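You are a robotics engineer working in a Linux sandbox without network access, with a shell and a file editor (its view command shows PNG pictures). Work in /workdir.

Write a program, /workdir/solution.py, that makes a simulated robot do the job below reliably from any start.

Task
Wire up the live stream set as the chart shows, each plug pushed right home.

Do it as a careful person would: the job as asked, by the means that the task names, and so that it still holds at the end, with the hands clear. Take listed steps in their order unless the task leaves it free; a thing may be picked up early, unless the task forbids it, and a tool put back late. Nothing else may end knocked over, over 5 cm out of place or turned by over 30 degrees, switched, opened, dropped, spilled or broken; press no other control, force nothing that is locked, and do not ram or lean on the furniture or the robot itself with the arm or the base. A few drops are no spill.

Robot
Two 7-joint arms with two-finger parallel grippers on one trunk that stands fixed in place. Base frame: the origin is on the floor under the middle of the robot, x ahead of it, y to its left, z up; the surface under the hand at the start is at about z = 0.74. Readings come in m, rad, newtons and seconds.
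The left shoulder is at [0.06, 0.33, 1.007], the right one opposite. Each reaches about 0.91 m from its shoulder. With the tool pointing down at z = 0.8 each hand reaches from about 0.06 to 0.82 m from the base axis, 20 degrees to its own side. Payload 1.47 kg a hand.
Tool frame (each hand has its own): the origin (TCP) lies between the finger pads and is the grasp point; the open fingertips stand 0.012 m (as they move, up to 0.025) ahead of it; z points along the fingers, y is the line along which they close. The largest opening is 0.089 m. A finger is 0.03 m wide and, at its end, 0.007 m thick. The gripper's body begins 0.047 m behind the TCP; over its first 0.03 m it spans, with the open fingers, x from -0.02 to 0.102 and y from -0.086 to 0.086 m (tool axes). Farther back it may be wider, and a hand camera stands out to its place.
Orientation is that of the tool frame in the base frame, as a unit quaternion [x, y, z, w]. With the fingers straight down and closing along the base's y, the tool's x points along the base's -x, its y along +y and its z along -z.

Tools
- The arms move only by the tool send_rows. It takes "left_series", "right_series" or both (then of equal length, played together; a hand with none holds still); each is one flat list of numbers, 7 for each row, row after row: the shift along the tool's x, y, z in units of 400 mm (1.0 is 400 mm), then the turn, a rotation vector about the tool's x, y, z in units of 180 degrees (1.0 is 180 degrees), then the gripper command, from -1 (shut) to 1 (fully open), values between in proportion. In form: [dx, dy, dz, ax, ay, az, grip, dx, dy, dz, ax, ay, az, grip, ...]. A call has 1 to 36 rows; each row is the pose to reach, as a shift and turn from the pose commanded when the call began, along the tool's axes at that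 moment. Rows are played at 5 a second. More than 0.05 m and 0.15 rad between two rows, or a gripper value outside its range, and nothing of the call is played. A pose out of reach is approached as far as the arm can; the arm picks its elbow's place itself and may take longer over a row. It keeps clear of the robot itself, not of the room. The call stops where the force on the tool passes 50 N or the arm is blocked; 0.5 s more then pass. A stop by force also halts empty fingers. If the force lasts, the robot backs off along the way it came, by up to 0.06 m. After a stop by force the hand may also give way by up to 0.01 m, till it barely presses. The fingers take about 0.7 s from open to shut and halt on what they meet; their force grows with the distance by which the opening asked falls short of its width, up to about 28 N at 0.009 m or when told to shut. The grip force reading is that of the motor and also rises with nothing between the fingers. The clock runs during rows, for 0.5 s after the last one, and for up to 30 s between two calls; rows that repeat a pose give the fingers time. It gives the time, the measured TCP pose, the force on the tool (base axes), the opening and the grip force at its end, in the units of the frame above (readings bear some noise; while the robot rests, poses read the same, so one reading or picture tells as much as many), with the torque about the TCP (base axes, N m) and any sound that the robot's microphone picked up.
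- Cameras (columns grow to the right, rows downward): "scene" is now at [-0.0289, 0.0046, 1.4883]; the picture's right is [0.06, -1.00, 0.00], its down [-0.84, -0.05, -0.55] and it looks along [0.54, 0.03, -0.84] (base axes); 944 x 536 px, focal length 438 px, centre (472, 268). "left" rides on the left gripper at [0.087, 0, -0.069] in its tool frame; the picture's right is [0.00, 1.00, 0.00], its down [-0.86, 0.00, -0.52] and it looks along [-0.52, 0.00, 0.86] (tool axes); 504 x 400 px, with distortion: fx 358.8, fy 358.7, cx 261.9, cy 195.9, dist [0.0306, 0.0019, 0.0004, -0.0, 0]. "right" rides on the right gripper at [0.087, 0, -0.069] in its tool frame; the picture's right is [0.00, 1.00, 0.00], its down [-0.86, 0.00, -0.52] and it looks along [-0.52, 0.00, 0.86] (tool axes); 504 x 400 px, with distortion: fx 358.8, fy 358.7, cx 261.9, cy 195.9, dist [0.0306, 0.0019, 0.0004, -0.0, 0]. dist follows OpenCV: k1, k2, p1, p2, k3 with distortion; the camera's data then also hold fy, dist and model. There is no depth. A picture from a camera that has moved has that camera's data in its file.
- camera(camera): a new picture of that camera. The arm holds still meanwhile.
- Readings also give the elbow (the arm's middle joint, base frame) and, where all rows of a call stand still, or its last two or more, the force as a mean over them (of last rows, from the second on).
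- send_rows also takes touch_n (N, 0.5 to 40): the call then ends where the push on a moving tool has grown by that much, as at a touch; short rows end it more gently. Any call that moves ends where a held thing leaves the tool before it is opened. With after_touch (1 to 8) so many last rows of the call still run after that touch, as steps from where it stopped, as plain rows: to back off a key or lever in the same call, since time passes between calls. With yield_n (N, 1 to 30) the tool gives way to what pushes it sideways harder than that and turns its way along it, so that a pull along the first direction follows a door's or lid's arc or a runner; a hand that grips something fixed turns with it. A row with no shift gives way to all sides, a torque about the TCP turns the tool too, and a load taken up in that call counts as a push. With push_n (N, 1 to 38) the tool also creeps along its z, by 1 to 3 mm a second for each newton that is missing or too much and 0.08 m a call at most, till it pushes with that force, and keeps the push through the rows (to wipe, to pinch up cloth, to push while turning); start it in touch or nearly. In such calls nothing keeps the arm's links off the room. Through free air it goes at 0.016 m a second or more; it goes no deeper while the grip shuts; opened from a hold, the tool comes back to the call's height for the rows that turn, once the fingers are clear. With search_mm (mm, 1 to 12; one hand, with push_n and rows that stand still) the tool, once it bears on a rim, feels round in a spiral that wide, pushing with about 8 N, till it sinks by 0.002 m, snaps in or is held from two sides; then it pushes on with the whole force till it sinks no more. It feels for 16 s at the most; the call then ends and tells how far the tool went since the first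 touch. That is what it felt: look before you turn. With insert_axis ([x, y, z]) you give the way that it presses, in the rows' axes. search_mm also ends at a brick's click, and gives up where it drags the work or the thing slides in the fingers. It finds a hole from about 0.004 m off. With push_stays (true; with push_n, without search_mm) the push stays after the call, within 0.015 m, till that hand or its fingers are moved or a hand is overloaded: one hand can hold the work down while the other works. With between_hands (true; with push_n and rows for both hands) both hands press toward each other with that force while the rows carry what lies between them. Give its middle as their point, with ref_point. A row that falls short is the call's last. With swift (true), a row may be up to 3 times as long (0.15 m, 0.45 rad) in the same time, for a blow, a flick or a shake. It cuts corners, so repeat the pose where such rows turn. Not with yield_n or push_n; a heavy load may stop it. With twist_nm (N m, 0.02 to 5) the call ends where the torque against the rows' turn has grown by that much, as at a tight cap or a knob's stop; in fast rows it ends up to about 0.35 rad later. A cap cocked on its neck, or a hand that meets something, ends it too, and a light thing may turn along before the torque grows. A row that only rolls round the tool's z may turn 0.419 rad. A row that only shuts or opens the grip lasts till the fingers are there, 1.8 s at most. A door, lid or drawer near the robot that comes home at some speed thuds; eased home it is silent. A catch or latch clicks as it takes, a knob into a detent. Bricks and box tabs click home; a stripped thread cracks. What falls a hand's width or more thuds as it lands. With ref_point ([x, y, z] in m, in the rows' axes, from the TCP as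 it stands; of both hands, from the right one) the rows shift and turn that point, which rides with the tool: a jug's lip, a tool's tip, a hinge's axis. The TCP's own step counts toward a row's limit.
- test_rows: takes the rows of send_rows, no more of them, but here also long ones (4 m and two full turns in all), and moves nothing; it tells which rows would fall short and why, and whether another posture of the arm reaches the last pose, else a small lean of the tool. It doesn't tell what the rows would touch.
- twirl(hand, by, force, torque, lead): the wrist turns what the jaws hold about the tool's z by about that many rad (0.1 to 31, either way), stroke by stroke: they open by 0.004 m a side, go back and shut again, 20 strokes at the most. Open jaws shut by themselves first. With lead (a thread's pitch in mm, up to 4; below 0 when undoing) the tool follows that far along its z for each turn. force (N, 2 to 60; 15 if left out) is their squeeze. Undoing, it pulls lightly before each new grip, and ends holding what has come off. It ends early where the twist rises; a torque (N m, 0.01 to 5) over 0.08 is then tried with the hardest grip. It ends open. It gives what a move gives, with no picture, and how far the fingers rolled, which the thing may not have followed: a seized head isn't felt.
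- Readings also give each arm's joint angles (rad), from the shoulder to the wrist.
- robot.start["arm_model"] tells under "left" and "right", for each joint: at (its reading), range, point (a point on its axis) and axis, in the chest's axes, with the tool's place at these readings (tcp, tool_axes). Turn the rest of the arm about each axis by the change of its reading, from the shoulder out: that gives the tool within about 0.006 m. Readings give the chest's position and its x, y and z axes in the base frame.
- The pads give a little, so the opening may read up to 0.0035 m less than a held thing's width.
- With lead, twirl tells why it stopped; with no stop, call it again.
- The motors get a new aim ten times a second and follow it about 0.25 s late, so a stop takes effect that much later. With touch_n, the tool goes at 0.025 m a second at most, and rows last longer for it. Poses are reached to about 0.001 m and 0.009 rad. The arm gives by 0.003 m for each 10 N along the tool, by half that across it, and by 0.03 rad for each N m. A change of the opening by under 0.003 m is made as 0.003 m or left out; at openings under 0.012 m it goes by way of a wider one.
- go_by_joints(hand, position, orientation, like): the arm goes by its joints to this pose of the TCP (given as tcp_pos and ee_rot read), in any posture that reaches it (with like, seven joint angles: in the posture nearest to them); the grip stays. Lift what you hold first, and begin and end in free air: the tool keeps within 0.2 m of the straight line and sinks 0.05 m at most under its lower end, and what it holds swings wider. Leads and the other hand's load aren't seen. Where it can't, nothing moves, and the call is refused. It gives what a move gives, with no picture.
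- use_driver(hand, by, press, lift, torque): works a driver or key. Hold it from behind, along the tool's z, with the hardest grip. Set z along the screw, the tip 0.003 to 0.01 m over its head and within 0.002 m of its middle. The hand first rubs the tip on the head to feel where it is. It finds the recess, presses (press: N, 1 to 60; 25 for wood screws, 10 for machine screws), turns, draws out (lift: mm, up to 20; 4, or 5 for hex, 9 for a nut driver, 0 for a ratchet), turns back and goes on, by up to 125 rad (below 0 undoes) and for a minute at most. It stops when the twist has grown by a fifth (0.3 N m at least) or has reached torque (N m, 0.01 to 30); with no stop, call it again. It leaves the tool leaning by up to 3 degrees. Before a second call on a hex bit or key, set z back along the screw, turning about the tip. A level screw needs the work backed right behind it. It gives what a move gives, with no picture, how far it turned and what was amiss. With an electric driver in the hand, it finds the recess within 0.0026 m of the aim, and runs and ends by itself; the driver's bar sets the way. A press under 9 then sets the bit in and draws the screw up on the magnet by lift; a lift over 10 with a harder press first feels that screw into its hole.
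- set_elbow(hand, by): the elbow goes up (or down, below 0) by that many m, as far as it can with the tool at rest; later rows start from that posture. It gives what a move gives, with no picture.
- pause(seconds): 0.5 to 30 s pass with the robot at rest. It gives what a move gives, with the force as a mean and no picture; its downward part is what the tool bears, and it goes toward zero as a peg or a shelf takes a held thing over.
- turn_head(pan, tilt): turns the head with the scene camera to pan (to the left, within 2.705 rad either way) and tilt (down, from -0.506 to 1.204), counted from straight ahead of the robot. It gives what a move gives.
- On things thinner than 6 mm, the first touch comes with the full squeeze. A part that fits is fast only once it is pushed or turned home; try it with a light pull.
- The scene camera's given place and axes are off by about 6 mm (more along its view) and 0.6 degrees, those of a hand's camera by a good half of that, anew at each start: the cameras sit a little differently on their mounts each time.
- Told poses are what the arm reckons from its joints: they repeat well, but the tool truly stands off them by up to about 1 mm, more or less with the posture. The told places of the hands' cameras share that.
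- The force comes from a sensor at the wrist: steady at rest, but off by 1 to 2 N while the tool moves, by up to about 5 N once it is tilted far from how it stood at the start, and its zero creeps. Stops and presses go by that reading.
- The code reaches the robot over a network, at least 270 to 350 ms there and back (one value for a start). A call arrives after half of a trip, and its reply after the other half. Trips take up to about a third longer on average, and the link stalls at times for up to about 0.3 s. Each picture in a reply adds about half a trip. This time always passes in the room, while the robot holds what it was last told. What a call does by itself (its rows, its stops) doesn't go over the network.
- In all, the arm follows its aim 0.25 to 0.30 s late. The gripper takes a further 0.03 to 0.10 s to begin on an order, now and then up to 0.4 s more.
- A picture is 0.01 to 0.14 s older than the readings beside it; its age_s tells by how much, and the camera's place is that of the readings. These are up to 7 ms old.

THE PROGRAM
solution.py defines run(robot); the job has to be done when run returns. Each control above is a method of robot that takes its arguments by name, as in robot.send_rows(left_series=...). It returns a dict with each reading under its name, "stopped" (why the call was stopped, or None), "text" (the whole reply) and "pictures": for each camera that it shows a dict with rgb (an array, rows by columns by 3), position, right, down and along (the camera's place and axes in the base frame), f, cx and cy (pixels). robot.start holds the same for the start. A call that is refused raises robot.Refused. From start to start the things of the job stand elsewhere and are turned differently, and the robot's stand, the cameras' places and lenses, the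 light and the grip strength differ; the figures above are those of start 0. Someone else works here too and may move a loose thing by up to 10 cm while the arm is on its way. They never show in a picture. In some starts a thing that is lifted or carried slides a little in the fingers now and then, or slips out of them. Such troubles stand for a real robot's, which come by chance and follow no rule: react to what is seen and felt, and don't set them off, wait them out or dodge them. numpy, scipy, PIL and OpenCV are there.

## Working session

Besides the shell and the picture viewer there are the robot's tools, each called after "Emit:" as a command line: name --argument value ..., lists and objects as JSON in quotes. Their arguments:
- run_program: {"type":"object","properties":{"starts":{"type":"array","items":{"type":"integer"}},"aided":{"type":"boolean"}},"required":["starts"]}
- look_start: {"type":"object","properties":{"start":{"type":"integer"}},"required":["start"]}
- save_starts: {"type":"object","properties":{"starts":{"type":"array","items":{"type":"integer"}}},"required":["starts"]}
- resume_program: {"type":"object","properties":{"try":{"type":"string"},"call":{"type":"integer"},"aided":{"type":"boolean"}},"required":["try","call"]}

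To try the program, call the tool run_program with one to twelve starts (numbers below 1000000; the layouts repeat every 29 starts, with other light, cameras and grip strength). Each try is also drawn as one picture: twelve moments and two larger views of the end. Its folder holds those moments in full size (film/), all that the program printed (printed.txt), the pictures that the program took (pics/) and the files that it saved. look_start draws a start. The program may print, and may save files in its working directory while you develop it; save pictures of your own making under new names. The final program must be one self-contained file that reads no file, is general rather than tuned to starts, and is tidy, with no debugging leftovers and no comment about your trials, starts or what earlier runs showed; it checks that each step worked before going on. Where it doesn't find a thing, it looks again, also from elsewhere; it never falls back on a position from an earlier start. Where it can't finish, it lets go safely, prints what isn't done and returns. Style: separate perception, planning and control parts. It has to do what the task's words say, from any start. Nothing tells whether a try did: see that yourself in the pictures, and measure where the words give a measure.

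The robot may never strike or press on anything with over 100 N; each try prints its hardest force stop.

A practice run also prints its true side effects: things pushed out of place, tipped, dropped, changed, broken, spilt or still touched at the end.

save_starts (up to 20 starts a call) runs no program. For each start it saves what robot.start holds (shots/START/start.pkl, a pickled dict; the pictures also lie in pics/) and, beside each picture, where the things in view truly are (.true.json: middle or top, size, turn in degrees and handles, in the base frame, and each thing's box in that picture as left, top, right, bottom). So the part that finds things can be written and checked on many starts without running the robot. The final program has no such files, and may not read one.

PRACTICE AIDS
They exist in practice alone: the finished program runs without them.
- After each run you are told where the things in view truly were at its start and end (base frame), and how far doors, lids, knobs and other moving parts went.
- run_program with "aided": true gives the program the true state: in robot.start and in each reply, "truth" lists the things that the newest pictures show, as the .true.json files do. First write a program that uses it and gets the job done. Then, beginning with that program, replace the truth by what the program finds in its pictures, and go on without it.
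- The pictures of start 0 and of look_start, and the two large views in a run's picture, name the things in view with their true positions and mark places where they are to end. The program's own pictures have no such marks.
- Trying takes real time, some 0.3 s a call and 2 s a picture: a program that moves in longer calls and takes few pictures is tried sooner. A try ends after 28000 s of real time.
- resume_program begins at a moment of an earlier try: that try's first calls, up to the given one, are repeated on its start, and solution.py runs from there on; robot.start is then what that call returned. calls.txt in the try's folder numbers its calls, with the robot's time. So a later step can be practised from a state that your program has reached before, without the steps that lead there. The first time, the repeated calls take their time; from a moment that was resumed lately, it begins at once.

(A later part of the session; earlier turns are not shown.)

```bash
cd /workdir && wc -l src/*.py && cat src/p0_models.py src/p1_camera.py
```

```text
   250 src/p0_models.py
   179 src/p1_camera.py
   289 src/p2_devices.py
   218 src/p3_plugs.py
   386 src/p4_planning.py
   733 src/p5_control.py
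  2055 total
"""Wire up the live stream set as its chart shows, each plug pushed right home.

The file has four parts: models (what the things look like), perception
(pictures in, poses out), planning (geometry only) and control (robot moves).
Lengths are in metres and angles in radians unless a name says otherwise.
"""
from collections import Counter
from contextlib import suppress
from dataclasses import dataclass, replace
from functools import cached_property, lru_cache
from itertools import islice, permutations, product

import cv2
import numpy as np
from PIL import Image, ImageDraw, ImageFont
from scipy.ndimage import map_coordinates
from scipy.optimize import least_squares
from scipy.spatial import KDTree
from scipy.spatial.transform import Rotation

# =============================================================================
# Models
# =============================================================================

MM = 1e-3
DEG = np.pi / 180
UP = np.array([0.0, 0.0, 1.0])
TABLE_Z = 0.74
HANDS = ("left", "right")
SIDE = {"left": 1.0, "right": -1.0}
SHOULDER = {hand: np.array([0.06, 0.33 * side, 1.007]) for hand, side in SIDE.items()}

MAX_OPENING = 0.089
FINGER_LENGTH = 0.025        # from the TCP to the tips of nearly shut fingers
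FINGER_WIDTH = 0.030
FINGER_THICKNESS = 0.007
FINGER_END = {0.089: 9.63 * MM, 0.040: 21.51 * MM, 0.015: 22.5 * MM}   # as seen, along tool z, by opening
# A finger and its linkage as boxes, in mm: across its width, out from its pad, back from its end.
FINGER_BOXES = (((-16, 16), (0, 7.5), (0, 40)), ((-8, 8), (0, 14.5), (11, 50)),
                ((-8, 9), (4, 23), (46, 60)), ((-8, 8), (6, 34), (60, 80)))
# The outline of a finger's linkage, as its camera sees it; measured in the same way.
LINKAGE_OUTLINE = ((9, 6, 33), (9, 16, 34), (9, 19, 39), (9, 26, 50), (9, 6, 50))


@dataclass(frozen=True)
class PlugKind:
    """A plug's shape. Its frame sits at the shoulder, x along the pin, z up."""
    name: str
    length: float
    width: float
    height: float
    rounding: float
    pin_length: float
    pin_width: float
    pin_height: float

    @property
    def is_round(self):
        return self.width == self.height


JACK = PlugKind("jack", *np.array([35.0, 15.0, 15.0, 0.2, 30.0, 6.35, 6.35]) * MM)
MINI_JACK = PlugKind("mini jack", *np.array([27.3, 12.0, 12.0, 0.2, 14.0, 3.5, 3.5]) * MM)
BARREL = PlugKind("barrel", *np.array([29.0, 13.0, 13.0, 0.2, 9.5, 5.5, 5.5]) * MM)
USB_A = PlugKind("USB-A", *np.array([31.6, 18.0, 10.2, 2.4, 8.0, 12.0, 4.5]) * MM)
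USB_C = PlugKind("USB-C", *np.array([27.4, 14.0, 9.6, 2.3, 6.0, 8.3, 2.5]) * MM)
SLEEVE_LENGTH = 11 * MM      # strain relief behind a plug's body
SLEEVE_RADII = (4.1 * MM, 2.9 * MM)
CORD_WIDTH, CORD_LENGTH = 4 * MM, 0.38
LEAD_COLOURS = {"purple": (0.71, 0.50, 1.0), "red": (1.0, 0.34, 0.31), "green": (0.45, 1.0, 0.63),
                "blue": (0.30, 0.54, 1.0), "yellow": (1.0, 0.84, 0.22)}


@dataclass(frozen=True)
class Socket:
    label: str
    kind: PlugKind
    offset: float            # to the right of the front's middle
    label_size: tuple        # width and height of its lettering, in mm


@dataclass(frozen=True)
class DeviceKind:
    name: str
    width: float
    depth: float
    fittings: tuple          # what stands on its base: from and to how far behind the front, width, height
    name_width_mm: float
    colour: tuple            # of the front, relative to the table top
    sockets: tuple

    def socket(self, label):
        return next(s for s in self.sockets if s.label == label)


DEVICES = {d.name: d for d in (
    DeviceKind("microphone", 0.100, 0.11, ((0.04, 0.11, 0.06, 0.25),), 72.6, (0.98, 0.77, 0.76), (
        Socket("OUT", JACK, 0.0, (26.7, 8.9)),)),
    DeviceKind("mixer", 0.185, 0.12, ((0.019, 0.044, 0.154, 0.07), (0.064, 0.082, 0.14, 0.082)),
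               33.6, (0.25, 0.25, 0.26), (
        Socket("MIC", JACK, -66 * MM, (22.3, 9.1)),
        Socket("EAR", MINI_JACK, -22 * MM, (26.0, 9.1)),
        Socket("POWER", USB_C, 22 * MM, (33.1, 6.7)),
        Socket("LIVE", MINI_JACK, 66 * MM, (27.5, 9.1)))),
    DeviceKind("charger", 0.145, 0.12, (), 53.4, (0.71, 0.72, 0.75), (
        Socket("SOUND", USB_A, -46 * MM, (34.6, 7.0)),
        Socket("PHONE", USB_A, 0.0, (33.8, 7.0)),
        Socket("LAMP", BARREL, 46 * MM, (33.7, 8.5)))),
    DeviceKind("phone dock", 0.110, 0.12, ((0.06, 0.12, 0.08, 0.21),), 72.3, (0.86, 0.84, 0.83), (
        Socket("AUDIO", MINI_JACK, -24 * MM, (34.7, 7.7)),
        Socket("POWER", USB_C, 24 * MM, (33.1, 6.7)))),
    DeviceKind("ring light", 0.110, 0.13, ((0.04, 0.13, 0.20, 0.38),), 61.1, (0.48, 0.71, 0.70), (
        Socket("POWER", BARREL, 0.0, (33.1, 6.7)),)),
)}
FRONT_BOTTOM, FRONT_TOP = 5.2 * MM, 65 * MM      # heights above the table
NAME_HEIGHT, SOCKET_HEIGHT, LABEL_HEIGHT = 12.6 * MM, 34 * MM, 53.8 * MM
PLATE_SIZE = (22.4 * MM, 17 * MM)
HOLE_MARGIN = 0.6 * MM


@dataclass(frozen=True)
class Link:
    """One end of a lead, and the socket that it belongs in."""
    lead: str
    device: str
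    label: str

    @property
    def kind(self):
        return DEVICES[self.device].socket(self.label).kind

    @property
    def mate(self):
        """The link at the lead's other end."""
        return next(other for other in CHART if other.lead == self.lead and other != self)

    def __str__(self):
        return f"{self.lead} lead to {self.device} {self.label}"


# The chart. Short spans and inner ends come first, so that the wiring stays out of the hands' way.
CHART = (Link("purple", "mixer", "MIC"), Link("purple", "microphone", "OUT"),
         Link("red", "charger", "SOUND"), Link("red", "mixer", "POWER"),
         Link("blue", "charger", "PHONE"), Link("blue", "phone dock", "POWER"),
         Link("yellow", "charger", "LAMP"), Link("yellow", "ring light", "POWER"),
         Link("green", "mixer", "LIVE"), Link("green", "phone dock", "AUDIO"))


def unit(vector):
    return vector / np.linalg.norm(vector, axis=-1, keepdims=True)


def wrap(angle):
    return (angle + np.pi) % (2 * np.pi) - np.pi


def heading(yaw):
    return np.array([np.cos(yaw), np.sin(yaw), 0.0])


def turn(yaw=0.0, pitch=0.0, roll=0.0):
    """Rotation matrix; a positive pitch dips the x axis."""
    return Rotation.from_euler("ZYX", [yaw, pitch, roll]).as_matrix()


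def box_corners(*ranges):
    return np.stack(np.meshgrid(*ranges), axis=-1).reshape(-1, 3)


def box_points(ranges, counts):
    """A grid of points that fills a box, with so many along each axis."""
    return box_corners(*(np.linspace(*ends, count) for ends, count in zip(ranges, counts)))


@dataclass(frozen=True, eq=False)
class Pose:
    """A frame: its origin and its axes (the columns)."""
    pos: np.ndarray
    axes: np.ndarray

    def __matmul__(self, other):
        return Pose(self.to_outer(other.pos), self.axes @ other.axes)

    def inverse(self):
        return Pose(-self.pos @ self.axes, self.axes.T)

    def to_outer(self, points):
        return self.pos + np.asarray(points) @ self.axes.T

    def to_inner(self, points):
        return (np.asarray(points) - self.pos) @ self.axes

    def shifted(self, step):
        return Pose(self.pos + step, self.axes)

    def ahead(self, distance, left=0.0, up=0.0):
        return Pose(self.to_outer([distance, left, up]), self.axes)

    def nudged(self, change):
        """Shifted and turned by six numbers along its own axes."""
        return self @ Pose(np.asarray(change[:3], float), Rotation.from_rotvec(change[3:]).as_matrix())

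    def rolled(self, angle):
        return self.nudged([0.0, 0.0, 0.0, angle, 0.0, 0.0])

    def change_to(self, other):
        """The six numbers that nudge this pose onto the other."""
        return np.r_[self.to_inner(other.pos), Rotation.from_matrix(self.axes.T @ other.axes).as_rotvec()]

    @property
    def yaw(self):
        return float(np.arctan2(self.axes[1, 0], self.axes[0, 0]))


@dataclass(frozen=True, eq=False)
class Device:
    """A device on the table: the middle of its front and the way into it."""
    kind: DeviceKind
    x: float
    y: float
    yaw: float

    def front_point(self, right, height):
        right, height = np.broadcast_arrays(right, height)
        return (np.array([self.x, self.y, TABLE_Z]) + right[..., None] * heading(self.yaw - np.pi / 2)
                + height[..., None] * UP)

    def seat(self, label):
        """The pose of a plug that is right home in this socket."""
        return Pose(self.front_point(self.kind.socket(label).offset, SOCKET_HEIGHT), turn(self.yaw))

    def moved(self, ahead, left):
        return Device(self.kind, *self.frame.ahead(ahead, left).pos[:2], self.yaw)

    @cached_property
    def frame(self):
        return Pose(self.front_point(0.0, 0.0), turn(self.yaw))

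    @cached_property
    def boxes(self):
        """The base and then its fittings, each as its lowest and highest corner in the device's frame."""
        parts = ((0.0, self.kind.depth, self.kind.width, FRONT_TOP), *self.kind.fittings)
        return np.array([[(near, -width / 2, 0.0), (far, width / 2, height)] for near, far, width, height in parts])

    def distance(self, points):
        """How far the nearest of some points is from the device."""
        local = self.frame.to_inner(points)
        return min(np.linalg.norm(local - np.clip(local, low, high), axis=-1).min() for low, high in self.boxes)


# =============================================================================
# Perception: cameras
# =============================================================================

def told_camera_pose(picture):
    axes = np.array([picture["right"], picture["down"], picture["along"]], float).T
    return Pose(np.array(picture["position"], float), Rotation.from_matrix(axes).as_matrix())


def table_grid(middle, reach, step, z):
    """A level grid of points, its rows along x and its columns along y."""
    x, y = (middle[i] + np.arange(-int(reach[i] / step), int(reach[i] / step) + 1) * step for i in (0, 1))
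    return np.stack(np.broadcast_arrays(x[:, None], y[None], z), axis=-1)


def table_white(picture):
    """The colour of the table top, from the strip in front of the devices."""
    view = View(picture, told_camera_pose(picture), np.float32(1.0))
    strip = table_grid((0.46, 0.0), (0.07, 0.45), 4 * MM, TABLE_Z)
    colours = view.sample(view.rgb, strip)[view.sees(view.project(strip))]
    level = colours.mean(axis=1)
    return np.median(colours[level >= np.median(level)], axis=0)


class View:
    """A picture, in colours relative to the table top, with the lens and the pose of its camera."""

    def __init__(self, picture, pose, white):
        self.rgb = np.asarray(picture["rgb"], np.float32) / white
        self.grey = self.rgb.mean(axis=2)
        self.pose = pose
        self.focal = np.array([picture["f"], picture.get("fy", picture["f"])], float)
        self.centre = np.array([picture["cx"], picture["cy"]], float)
        self.distortion = np.array(picture.get("dist", np.zeros(5)), float)
        self.unhidden = np.ones(self.grey.shape, np.float32)

    @cached_property
    def tint(self):
        """For each lead, how much of its hue each pixel holds."""
        chroma = self.rgb - self.grey[..., None]
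        strength = (chroma ** 2).sum(axis=2)
        tints = {}
        for lead, colour in LEAD_COLOURS.items():
            own = np.float32(colour / np.mean(colour) - 1)
            along = chroma @ unit(own)
            tints[lead] = np.maximum(along - np.sqrt(np.maximum(strength - along ** 2, 0)), 0) / np.linalg.norm(own)
        return tints

    @cached_property
    def cover(self):
        """For each lead, the share of each pixel that it covers, whatever the shade."""
        return {lead: tint / (self.grey + np.float32(0.02)) for lead, tint in self.tint.items()}

    @cached_property
    def uncovered(self):
        return cv2.erode(self.unhidden * (self.any_lead() < 0.45), np.ones((3, 3)))

    def any_lead(self, but=None):
        return np.max([cover for lead, cover in self.cover.items() if lead != but], axis=0)

    def hide(self, corners, hidden=True):
        """Mark what lies behind a convex shape as hidden, or as not hidden after all."""
        pixels = np.clip(self.project(corners), -2000, 2000).round().astype(np.int32)
        cv2.fillConvexPoly(self.unhidden, cv2.convexHull(pixels), float(not hidden))

    def hide_device(self, device, margin):
        for low, high in device.boxes:
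            self.hide(device.frame.to_outer(box_corners(*zip(low - margin, high + margin))))

    def hide_fingers(self, tool, opening):
        end = np.interp(-opening, -np.array(list(FINGER_END)), list(FINGER_END.values()))
        for corners, side in product((LINKAGE_OUTLINE, *(box_corners(*box) for box in FINGER_BOXES)), (1, -1)):
            self.hide(tool.to_outer(np.multiply(corners, [1, side, -1]) * MM + [0, side * opening / 2, end]))

    def project(self, points, pose=None):
        local = (pose or self.pose).to_inner(points)
        depth = np.maximum(local[..., 2], 1e-3)
        x, y = local[..., 0] / depth, local[..., 1] / depth
        k1, k2, p1, p2, k3 = self.distortion
        r2 = x * x + y * y
        gain = 1 + r2 * (k1 + r2 * (k2 + r2 * k3))
        bent = np.stack([x * gain + 2 * p1 * x * y + p2 * (r2 + 2 * x * x),
                         y * gain + 2 * p2 * x * y + p1 * (r2 + 2 * y * y)], axis=-1)
        return bent * self.focal + self.centre

    def sees(self, pixels, margin=2):
        rows, columns = self.grey.shape
        return np.all((pixels >= margin) & (pixels < [columns - margin, rows - margin]), axis=-1)

    def sample(self, image, points):
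        """The image's values at a grid of points in space."""
        pixels = np.clip(self.project(points), -9, 9999).astype(np.float32)
        return cv2.remap(image, pixels, None, cv2.INTER_LINEAR)

    def at_height(self, point, z):
        """Where the sight line through a point meets the level z."""
        ray = point - self.pose.pos
        return self.pose.pos + ray * (z - self.pose.pos[2]) / ray[..., 2:]


def read_pixels(image, pixels):
    return map_coordinates(image, [pixels[..., 1], pixels[..., 0]], order=1, mode="nearest")


def find_edges(image, pixels, normals, reach):
    """Along each normal, the place where the image rises most, and by how much per pixel."""
    steps = np.arange(-reach, reach + 0.01, 0.5)
    profiles = read_pixels(image, pixels[:, None] + steps[:, None] * normals[:, None])
    slopes = profiles[:, 2:] - profiles[:, :-2]
    rise = slopes.max(axis=1)
    peak = steps[1:-1][slopes.argmax(axis=1)]
    weights = np.maximum(slopes - 0.5 * rise[:, None], 1e-9) * (abs(steps[1:-1] - peak[:, None]) <= 1.5)
    offset = weights @ steps[1:-1] / weights.sum(axis=1)
    return pixels + offset[:, None] * normals, rise


def finger_edges(opening):
    """Points on the fingers' straight outlines in the tool frame, and points just further along them."""
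    end = FINGER_END[min(FINGER_END, key=lambda known: abs(known - opening))]
    edges = (((-11, 0.26, -1.42), (11, 0.26, -1.42), 8),        # mm: x, out from the pad, back from the end
             ((-15.24, 0.26, 26), (-15.24, 0.26, 4), 8),
             ((15.55, 3, 0), (15.55, 5.5, 0), 4),
             ((15.55, 7.02, 3), (15.55, 7.02, 11), 6),
             ((7.48, 14.01, 12), (7.48, 14.01, 23), 6))
    points = np.vstack([np.linspace(a, b, count) for a, b, count in edges])
    along = np.vstack([np.tile(unit(np.subtract(b, a)), (count, 1)) for a, b, count in edges])

    def both_fingers(side_step):
        mirrored = [(points + side * side_step * along) * MM * [1, side, -1] + [0, side * opening / 2, end]
                    for side in (1, -1)]
        return np.vstack(mirrored)
    return both_fingers(0.0), both_fingers(0.5)


def calibrate_mount(shots, told_mount):
    """The true pose of a hand camera in the tool frame, from the outlines of the fingers.

    shots holds (picture, opening) pairs. Returns None if the outlines aren't seen clearly.
    """
    scenes = []
    for picture, opening in shots:
        view = View(picture, told_mount, np.float32(1.0))
        points, further = finger_edges(opening)
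        tangent = unit(view.project(further) - view.project(points))
        image = cv2.GaussianBlur(view.grey, (0, 0), 0.7)
        scenes.append((view, image, points, tangent[:, ::-1] * [1, -1]))

    grid = np.arange(-14, 14.1, 1.0) * MM
    shifts = np.stack(np.meshgrid(grid, grid, grid), axis=-1).reshape(-1, 3)
    contrast = np.zeros(len(shifts))
    for view, image, points, outward in scenes:
        pixels = view.project(points - shifts[:, None])
        levels = np.log(image + 8)
        step = read_pixels(levels, pixels + 3 * outward) - read_pixels(levels, pixels - 3 * outward)
        contrast += np.clip(step, -0.5, 0.9).sum(axis=1)
    change = np.r_[shifts[contrast.argmax()] @ told_mount.axes, 0, 0, 0]

    spread = np.r_[[5 * MM] * 3, [0.3 * DEG] * 3]
    for reach in (6, 4, 3):
        found = [find_edges(image, view.project(points, told_mount.nudged(change)), outward, reach)
                 for view, image, points, outward in scenes]

        def misses(trial):
            pose = told_mount.nudged(trial)
            return np.concatenate([((view.project(points, pose) - edges) * outward).sum(axis=1)[rise > 8]
                                   for (view, _, points, outward), (edges, rise) in zip(scenes, found)])
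        change = robust_fit(misses, change, spread, noise=0.35)
    fitting = np.sum(abs(misses(change)) < 0.8) / sum(len(scene[2]) for scene in scenes)
    return told_mount.nudged(change) if fitting > 0.7 else None


def robust_fit(misses, start, spread, noise, expected=0.0):
    """Least squares that discounts outliers and draws the unknowns toward what is expected."""
    def terms(trial):
        scaled = misses(trial) / noise
        return np.r_[np.sign(scaled) * np.sqrt(2 * np.log1p(scaled ** 2 / 2)), (trial - expected) / spread]
    return least_squares(terms, start, x_scale=spread, max_nfev=40).x
```

```bash
cd /workdir && cat src/p4_planning.py
```

```text
# =============================================================================
# Planning
#
# A hand's pose has its origin at the TCP, x where a held plug points and z up the wrist.
# =============================================================================

TRAVEL_Z = TABLE_Z + 0.082 + FINGER_LENGTH       # the finger ends then pass over the devices' bases
CAMERA_IN_HAND = np.array([-0.087, 0.0, 0.069])
PLUG_LOOKS = ((-0.125, 0.0, 0.19), (-0.055, 0.045, 0.18), (-0.055, -0.045, 0.18))    # of the camera, from a plug
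LEANS = (0.0, 8 * DEG, 15 * DEG)                 # leaning the fingers forward lengthens the reach
TILTS = (-5 * DEG, 30 * DEG)                     # how far a hand may follow a plug that points up or down
SKEWS = np.array([0, 10, -10, 20, -20, 30, -30]) * DEG      # of the fingers, against a plug
FIRM_SETBACKS = (5 * MM, 8 * MM, 11 * MM)        # of the fingers' front edges, behind a plug's shoulder
LOOSE_SETBACKS = tuple(np.array([0, -6, -12, -18, 17, 23, 29]) * MM)
TAUT_SPAN = 0.22                                 # between sockets farther apart, a cord has little slack
HAND_MARGIN = 5 * MM                             # the least room between the two hands
# Where to try for a socket, to the left of and above its middle: a held plug droops a little.
AIM_OFFSETS = np.array([(0, 0.6), (0, 2.1), (1.6, 0.4), (-1.6, 0.4), (0, -1), (0, 3.5), (1.8, 2.2), (-1.8, 2.2),
                        (1.8, -1.5), (-1.8, -1.5)]) * MM


def hand_for(place):
    return "left" if place[1] > 0 else "right"


def level_hand(place, yaw=0.0):
    return Pose(np.array(place, float), turn(yaw))


def parking_pose(hand):
    return level_hand([0.30, 0.50 * SIDE[hand], 0.98], 65 * DEG * SIDE[hand])


def raised(pose):
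    return pose.shifted(UP * max(TRAVEL_Z - pose.pos[2], 0.0))


@lru_cache(maxsize=None)
def hand_points(opening):
    """Points on the outside of a hand: its fingers, its body, its camera and its wrist."""
    fingers = [box_points(box, (4, 2, 3)) * MM * [-1, side, 1] + [0, side * opening / 2, -FINGER_LENGTH]
               for box in FINGER_BOXES for side in (1, -1)]
    half_width = max(0.042 + opening / 2, 0.052)
    body = box_points(((-0.02, 0.02), (-half_width, half_width), (0.047, 0.12)), (3, 9, 6))
    camera = box_points(((-0.11, -0.07), (-0.016, 0.016), (0.055, 0.1)), (4, 3, 4))
    strut = np.linspace((-0.1, 0.0, 0.11), (-0.045, 0.0, 0.135), 5)
    wrist = [np.interp(height, (0.08, 0.16), (0.035, 0.047)) * heading(yaw) + height * UP
             for yaw in np.arange(18) * 20 * DEG for height in np.linspace(0.08, 0.3, 12)]
    return np.vstack([*fingers, body, camera, strut, wrist])


def clearance(pose, opening, devices):
    points = pose.to_outer(hand_points(round(opening, 3)))
    return min((device.distance(points) for device in devices), default=np.inf)


def kept_clear(pose, devices):
    """A pose, drawn back toward the robot as far as it takes to keep the open hand off the devices."""
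    while clearance(pose, MAX_OPENING, devices) < 8 * MM:
        pose = pose.shifted([-5 * MM, 0.0, 0.0])
    return pose


def hand_angles(hand, pose):
    """Yaw, pitch and roll, with the yaw in the range that this wrist can turn through."""
    angles = Rotation.from_matrix(pose.axes).as_euler("ZYX")
    middle = 80 * DEG * SIDE[hand]
    return np.r_[middle + wrap(angles[0] - middle), angles[1:]]


def interpolate(hand, poses, step, turn_step=0.12):
    """The poses after the first, with as many between them as the steps call for."""
    path = []
    for start, end in zip(poses, poses[1:]):
        first, shift = hand_angles(hand, start), end.pos - start.pos
        swing = hand_angles(hand, end) - first
        count = int(max(np.linalg.norm(shift) / step, np.linalg.norm(swing) / turn_step)) + 1
        path += [Pose(start.pos + share * shift, turn(*(first + share * swing)))
                 for share in np.arange(1, count + 1) / count]
    return path


def route(hand, start, goal, devices):
    """Waypoints: up, across in front of the devices, and down."""
    across = interpolate(hand, [raised(start), raised(goal)], 0.038, 0.115)[:-1]
    return [raised(start), *(kept_clear(pose, devices) for pose in across), raised(goal), goal]


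def plug_look_pose(place, offset, devices):
    camera = np.r_[place[:2], TABLE_Z] + offset
    return kept_clear(level_hand(camera - CAMERA_IN_HAND), devices)


def front_look_pose(place, yaw, distance, devices):
    """Where an open hand sees a front from, a distance before a place on it."""
    return kept_clear(raised(level_hand(place, yaw).ahead(-distance)), devices)


def pair_up(links, plugs, devices):
    """Give each of a lead's loose plugs one of its empty sockets, so that the cord needn't cross itself."""
    count = min(len(links), len(plugs))

    def travel(order):
        return sum(np.sum((devices[link.device].seat(link.label).pos - plug.middle) ** 2)
                   for link, plug in zip(order, plugs))
    return list(zip(min(permutations(links, count), key=travel), plugs))


def cord_course(first, second):
    """About where the cord comes to lie between two plugs: a curve that leaves both straight back."""
    share = np.linspace(0, 1, 40)[:, None]
    for pull in np.arange(0.02, 0.3, 0.01):
        a, b, c, d = first.tail, first.tail - pull * first.pose.axes[:, 0], second.tail - pull * second.pose.axes[:, 0], second.tail
        course = (1 - share) ** 3 * a + 3 * share * (1 - share) * ((1 - share) * b + share * c) + share ** 3 * d
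        if np.linalg.norm(np.diff(course, axis=0), axis=1).sum() > CORD_LENGTH:
            break
    return course


def burying(first, second, loose):
    """About how many loose plugs of other leads the cord between two plugs would come to cover."""
    course = cord_course(first, second)
    distances = [np.linalg.norm((course - plug.middle)[:, :2], axis=1).min() for plug in loose if plug.lead != first.lead]
    return float(np.exp(-(np.array(distances) / 0.028) ** 2).sum())


def fencing(first, second, errands):
    """How badly the cord between two plugs would hinder others by hanging taut across them, from 0 to 1.

    The errands are pairs of a loose plug and the seat that it belongs in. It is worst for one that has to get out.
    """
    right, left = sorted((first.pose.pos[1], second.pose.pos[1]))
    fenced = [0.5 if right < seat.pos[1] < left else 1.0 for plug, seat in errands
              if plug.lead != first.lead and right - 0.03 < plug.middle[1] < left + 0.03]
    return max(fenced, default=0.0) if left - right > TAUT_SPAN else 0.0


@dataclass(frozen=True, eq=False)
class Grasp:
    pose: Pose               # of the hand
    opening: float           # with which the fingers go down
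    hold: Pose               # the plug in the hand's frame, once the fingers have squared it up
    cost: float
    free: bool               # no other cord is in the fingers' way
    firm: bool               # fit to push the plug home with

    def hand_at(self, plug_pose):
        return plug_pose @ self.hold.inverse()


def finger_room(cords, width, needed):
    """The best gap for one finger beside a thing: (cost, gap, whether no cord is in its way).

    The cords are points seen from the middle of the fingers' ends, with y toward this finger. A lead that is off
    the table is held by a socket, and pressing on it would lever its plug out: the cost of that is infinite.
    """
    along, out, height = abs(cords[:, 0]), cords[:, 1] - width / 2, cords[:, 2]
    options = []
    for spare, cost in ((5 * MM, 0.0), (3.5 * MM, 0.3), (2.5 * MM, 0.8), (1.7 * MM, 1.5)):
        gap = needed + spare
        at_end = (along < FINGER_WIDTH / 2 + 1.5 * MM) & (out < gap + FINGER_THICKNESS + 1.5 * MM)
        at_joint = (along < 9 * MM) & (out < gap + 16 * MM) & (height > 10 * MM)
        blocking = height[(at_end | at_joint) & (out > -width / 2) & (height > -1.5 * MM)]
        harmful = np.sum(blocking > 16 * MM) >= 5
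        options.append((np.inf if harmful else cost + 0.5 * len(blocking), gap, len(blocking) < 5))
    return min(options)


def pinch(ends, width, skew, cords, lead):
    """How the fingers fit about a piece of a lead: (the hand's pose, its opening, a cost, whether they are free)."""
    own = ends.to_inner(cords[lead])
    local = np.vstack([own[abs(own[:, 1]) > width / 2 + 3 * MM],
                       *(ends.to_inner(points) for other, points in cords.items() if other != lead)])
    needed = FINGER_WIDTH / 2 * np.tan(abs(skew)) + width / 2 * (1 / np.cos(skew) - 1)
    (left_cost, left, left_free), (right_cost, right, right_free) = (
        finger_room(local * [1, side, 1], width, needed) for side in (1, -1))
    pose = ends.ahead(0.0, (left - right) / 2, FINGER_LENGTH)
    return pose, width + left + right, left_cost + right_cost, left_free and right_free


def body_grasps(plug, cords, lean):
    """All ways to take a plug by its body. The hand tilts with a plug that doesn't lie level."""
    pitch = -np.arcsin(plug.pose.axes[2, 0])
    tilt = np.clip(pitch, *TILTS)
    for skew, setback, lift in product(SKEWS, FIRM_SETBACKS + LOOSE_SETBACKS, (1.5 * MM, 4.8 * MM)):
        behind = setback + FINGER_WIDTH / 2
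        spot = Pose(plug.pose.to_outer([-behind, 0.0, 0.0]), turn(plug.pose.yaw + skew, tilt - lean))
        lowest = TABLE_Z + lift + abs(np.sin(tilt - lean)) * FINGER_WIDTH / 2
        depth = min((spot.pos[2] - lowest) / np.cos(tilt - lean), 6.5 * MM)      # of the fingers' ends, past its axis
        if depth > (0.5 * MM if plug.kind.is_round else -1.5 * MM):
            ends = spot.ahead(0.0, 0.0, -depth)
            pose, opening, cost, free = pinch(ends, plug.kind.width, skew, cords, plug.lead)
            hold = ends.ahead(0.0, 0.0, FINGER_LENGTH).inverse() @ Pose(spot.pos, turn(ends.yaw, pitch)).ahead(behind)
            cost += abs(skew) / (8 * DEG) + abs(setback - FIRM_SETBACKS[0]) / (4 * MM) + lift / (1.5 * MM)
            held = min(depth / np.tan(lean + 0.01) if plug.kind.is_round else np.inf, FINGER_WIDTH / 2)
            held += min(plug.kind.length - behind, FINGER_WIDTH / 2)
            firm = free and setback in FIRM_SETBACKS and abs(pitch - tilt) < 10 * DEG and held > 9 * MM
            yield Grasp(pose, opening, hold, cost, free, firm)


def cord_grasps(plug, cords):
    """All ways to take a plug by its cord, which is reckoned to pull straight."""
    pieces = follow_cord(plug, cords[plug.lead])
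    steps = np.diff([pose.pos[:2] for pose in (plug.pose, *pieces)], axis=0)
    for piece, behind in list(zip(pieces, np.cumsum(np.linalg.norm(steps, axis=1))))[1:]:
        pose, opening, cost, free = pinch(piece.ahead(0.0, 0.0, 0.5 * MM), CORD_WIDTH + 3 * MM, 0.0, cords, plug.lead)
        hold = level_hand([behind, 0.0, plug.kind.height / 2 - FINGER_LENGTH])
        yield Grasp(pose, opening, hold, cost + (behind - plug.kind.length / 2) / (6 * MM), free, False)


def shortlist(grasps, devices):
    """The best of some grasps for each turn of the wrist, as far as they keep off the devices; best first."""
    chosen = []
    for grasp in sorted(grasps, key=lambda grasp: (not grasp.free, grasp.cost)):
        if (grasp.cost < np.inf and all(abs(wrap(grasp.pose.yaw - other.pose.yaw)) > 8 * DEG for other in chosen)
                and clearance(grasp.pose, grasp.opening, devices) > 3 * MM):
            chosen.append(grasp)
    return chosen


def firm_grasps(plug, cords, devices, lean):
    return shortlist((grasp for grasp in body_grasps(plug, cords, lean) if grasp.firm), devices)


def loose_grasps(plug, cords, devices, by_cord):
    """Ways to take a plug that will do to move it, with the hand either way round."""
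    grasps = [*cord_grasps(plug, cords), *(() if by_cord else body_grasps(plug, cords, 0.0))]
    about = Pose(np.zeros(3), turn(np.pi))
    grasps += [replace(grasp, pose=grasp.pose @ about, hold=about @ grasp.hold, cost=grasp.cost + 4) for grasp in grasps]
    return shortlist((replace(grasp, firm=False) for grasp in grasps), devices)


def socket_grasp(kind, plug_pose, lean):
    """The way to take a plug that sticks in its socket."""
    ends = plug_pose.ahead(-FIRM_SETBACKS[0] - FINGER_WIDTH / 2, 0.0, -5 * MM).pos
    pose = Pose(ends, turn(plug_pose.yaw, -lean)).ahead(0.0, 0.0, FINGER_LENGTH)
    return Grasp(pose, kind.width + 0.012, pose.inverse() @ plug_pose, 0.0, True, True)


def resting_places(view, plug, grasp, seat, devices, anchor=None):
    """Poses for a held plug on a free part of the table, pointing at its socket; best first.

    The anchor is the lead's other plug, if that sits in a socket and mustn't be tugged at.
    """
    hand = grasp.hold.inverse().pos
    tether = CORD_LENGTH - 0.02 - max(abs(hand[0]) - plug.kind.length - SLEEVE_LENGTH, 0.0)
    room = np.vstack([table_grid(middle, reach, 2 * MM, 0.0)
                      for middle, reach in (((-0.015, 0.0), (0.033, 0.028)), (hand, (0.02, 0.028)))])
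    others, places = view.any_lead(but=plug.lead), []
    for ahead, left in product(np.arange(0.04, 0.23, 0.02), np.arange(-0.10, 0.101, 0.02)):
        spot = seat.ahead(-plug.kind.pin_length - ahead, left).pos
        pose = Pose(np.r_[spot[:2], TABLE_Z + plug.kind.height / 2], seat.axes)
        points = pose.to_outer(room)
        slack = anchor is None or np.linalg.norm(raised(grasp.hand_at(pose)).pos - anchor.tail) < tether
        if slack and min(device.distance(points) for device in devices) > 0.015:
            taken = np.mean([view.sample(others, points + height * UP) > 0.25 for height in (0.0, 0.02)])
            places.append((np.hypot(ahead - 0.07, left) + 5 * taken, pose))
    return [pose for _, pose in sorted(places, key=lambda place: place[0])]


def drawn_out(pose, plug, devices):
    """Where a hand goes first with a plug that it has taken, to draw it from under any cord instead of lifting that."""
    poses = (pose.shifted(0.012 * UP - distance * heading(plug.pose.yaw)) for distance in (0.05, 0.03))
    return next((drawn for drawn in poses if clearance(drawn, 0.03, devices) > 0.01), pose)


def over_table(pose):
    """A hand's pose at the height where its fingers just clear the table, also once they have opened a little."""
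    return pose.shifted((TABLE_Z + 3 * MM - pose.to_outer(hand_points(0.02))[:, 2].min()) * UP)


def spare_reach(hand, pose):
    """About how much farther than to this pose an arm can stretch, from where its wrist would be."""
    x, y, z = pose.to_inner(SHOULDER[hand]) - 0.247 * UP
    return 0.635 - np.hypot(np.hypot(x, y) - 0.076, z)


def pressing_poses(hand, device, label):
    """Ways to set the shut fingers on a device's top, leaning in from the hand's own side: (cost, pose).

    The nearer they are to the line on which the plug is pushed, the less the device can swing round.
    """
    kind, fingers = device.kind, hand_points(0.0)[hand_points(0.0)[:, 2] < -0.02]
    edge = kind.width / 2 - 10 * MM
    spots = box_points(((10 * MM, kind.depth - 0.02), (-edge, edge), (FRONT_TOP, FRONT_TOP)), (5, 7, 1))
    for bearing, lean, spin in product((90, 100, 110, 120, 130), (25, 40, 55, 62, 70), range(0, 151, 15)):
        tilt = Rotation.from_rotvec(lean * DEG * heading((bearing * SIDE[hand] + 90) * DEG))
        axes = tilt.as_matrix() @ turn(spin * DEG * SIDE[hand])
        ends = fingers @ axes.T
        lowest = ends[ends[:, 2] < ends[:, 2].min() + 2 * MM].mean(axis=0)
        for spot in spots:
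            off_line = abs(spot[1] + kind.socket(label).offset)
            pose = Pose(device.frame.to_outer(spot) - lowest, axes)
            spare = spare_reach(hand, pose)
            if spare > 0:
                yield (off_line / 0.04 + abs(spot[0] - kind.depth / 2) / 0.06 + lean / 60 + spin / 180
                       + max(0.035 - spare, 0.0) / (8 * MM)), pose


def waiting_pose(hand, device, devices):
    """Where a hand waits that is to hold a device: before the row, well to its own side of the other hand."""
    aside = max(device.y * SIDE[hand] + 0.32, 0.0)
    return level_hand([min(other.x for other in devices) - 0.10, aside * SIDE[hand], 0.90], 45 * DEG * SIDE[hand])


def approaches(hand, start, pose):
    """Ways to a pose on a device: from the start to a place before it, one beside it, one just over it, and onto it."""
    hover = pose.shifted(0.012 * UP)
    for beside in (hover.shifted([-0.02, 0.05 * SIDE[hand], 0.013]), hover.ahead(0.0, 0.0, 0.07)):
        yield [start, beside.shifted([-0.08, 0.0, 0.015]), beside, hover, pose]


def steadying_ways(hand, start, device, label, devices, other_hand):
    """Ways to poses in which a hand can hold a device down, clear of the points of the other hand; best first."""
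    neighbours, other_hand = [other for other in devices if other is not device], KDTree(other_hand)

    def room(pose):
        return other_hand.query(pose.to_outer(hand_points(0.0)), distance_upper_bound=0.05)[0].min()

    def fits(pose):
        points = pose.to_outer(hand_points(0.0))
        return (points[:, 2].min() > TABLE_Z + 0.055 and points[:, 0].max() < device.x + device.kind.depth
                and device.distance(points + 6 * MM * UP) > 4.5 * MM and clearance(pose, 0.0, neighbours) > 0.012)

    def is_free(way):
        return all(room(step) > HAND_MARGIN and clearance(step, 0.0, devices) > 6 * MM
                   for step in interpolate(hand, way[:-1], 0.015))
    options = [(cost + max(0.03 - room(pose), 0.0) / (6 * MM), pose)
               for cost, pose in pressing_poses(hand, device, label) if fits(pose) and room(pose) > HAND_MARGIN]
    offered = []
    for _, pose in sorted(options, key=lambda option: option[0]):
        if all(np.linalg.norm(pose.change_to(other)[3:]) > 12 * DEG for other in offered):
            for way in islice(filter(is_free, approaches(hand, start, pose)), 1):
                offered.append(pose)
                yield way


def arm_give(hand, place):
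    """How far an arm gives for each newton, as a matrix: most in the direction in which it swings sideways."""
    reach = place - SHOULDER[hand]
    axes = turn(np.arctan2(reach[1], reach[0]))
    return axes @ np.diag([0.42, 0.85, 0.3]) @ axes.T * MM


@dataclass(frozen=True)
class Effort:
    """How a plug is pushed."""
    forces: tuple            # the next one is used after each stroke that gains little
    bearing: float           # a downward force on the plug, with which its device clings better to the table
    rocking: float           # as a share of the full swing
    creep: float             # how far the device may give way

    def bearing_on(self, kind):
        """A round plug binds when it is borne down on, as it is even by the hand's own sag."""
        return self.bearing - 3.0 * kind.is_round


GENTLE = Effort((9.0, 11.0), 0.0, 1.0, 1.5 * MM)
BEARING_DOWN = Effort((11.0, 14.0, 17.0, 20.0), 12.0, 1.0, 3 * MM)
STEADIED = Effort((14.0, 18.0, 22.0, 26.0, 26.0), 0.0, 0.5, 5 * MM)
UNSTEADIED = Effort((14.0, 17.0, 20.0, 23.0), 18.0, 0.5, 8 * MM)


def stroke(kind, start, load, advance, swings, rocking):
    """Poses of a plug that is pushed on while it is rocked, which eases it in before its device slides away.

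    The push builds up at once by the load (a shift), and goes on evenly by the advance.
    """
    swing = rocking * np.array([0.195, 0.0, 0.0] if kind.is_round else [0.0, 0.06, 0.0])
    pivot, rows = 3.5 * MM, 8 * swings
    return [start.shifted(load * min(row / 3, 1.0)).ahead(pivot + advance * row / rows)
            .nudged(np.r_[0.0, 0.0, 0.0, swing * np.sin(row * np.pi / 4)]).ahead(-pivot)
            for row in range(1, rows + 1)]


def rocked_poses(kind, plug_pose, rocking=1.0):
    """The farthest poses that pushing a plug home calls for."""
    return stroke(kind, plug_pose.ahead(8 * MM), 0.0, 0.0, 1, rocking)[1::4]


def has_entered(kind, gap):
    return gap < kind.pin_length - 1.5 * MM


def stays_in(kind, gap):
    return gap < kind.pin_length - 4.5 * MM
```

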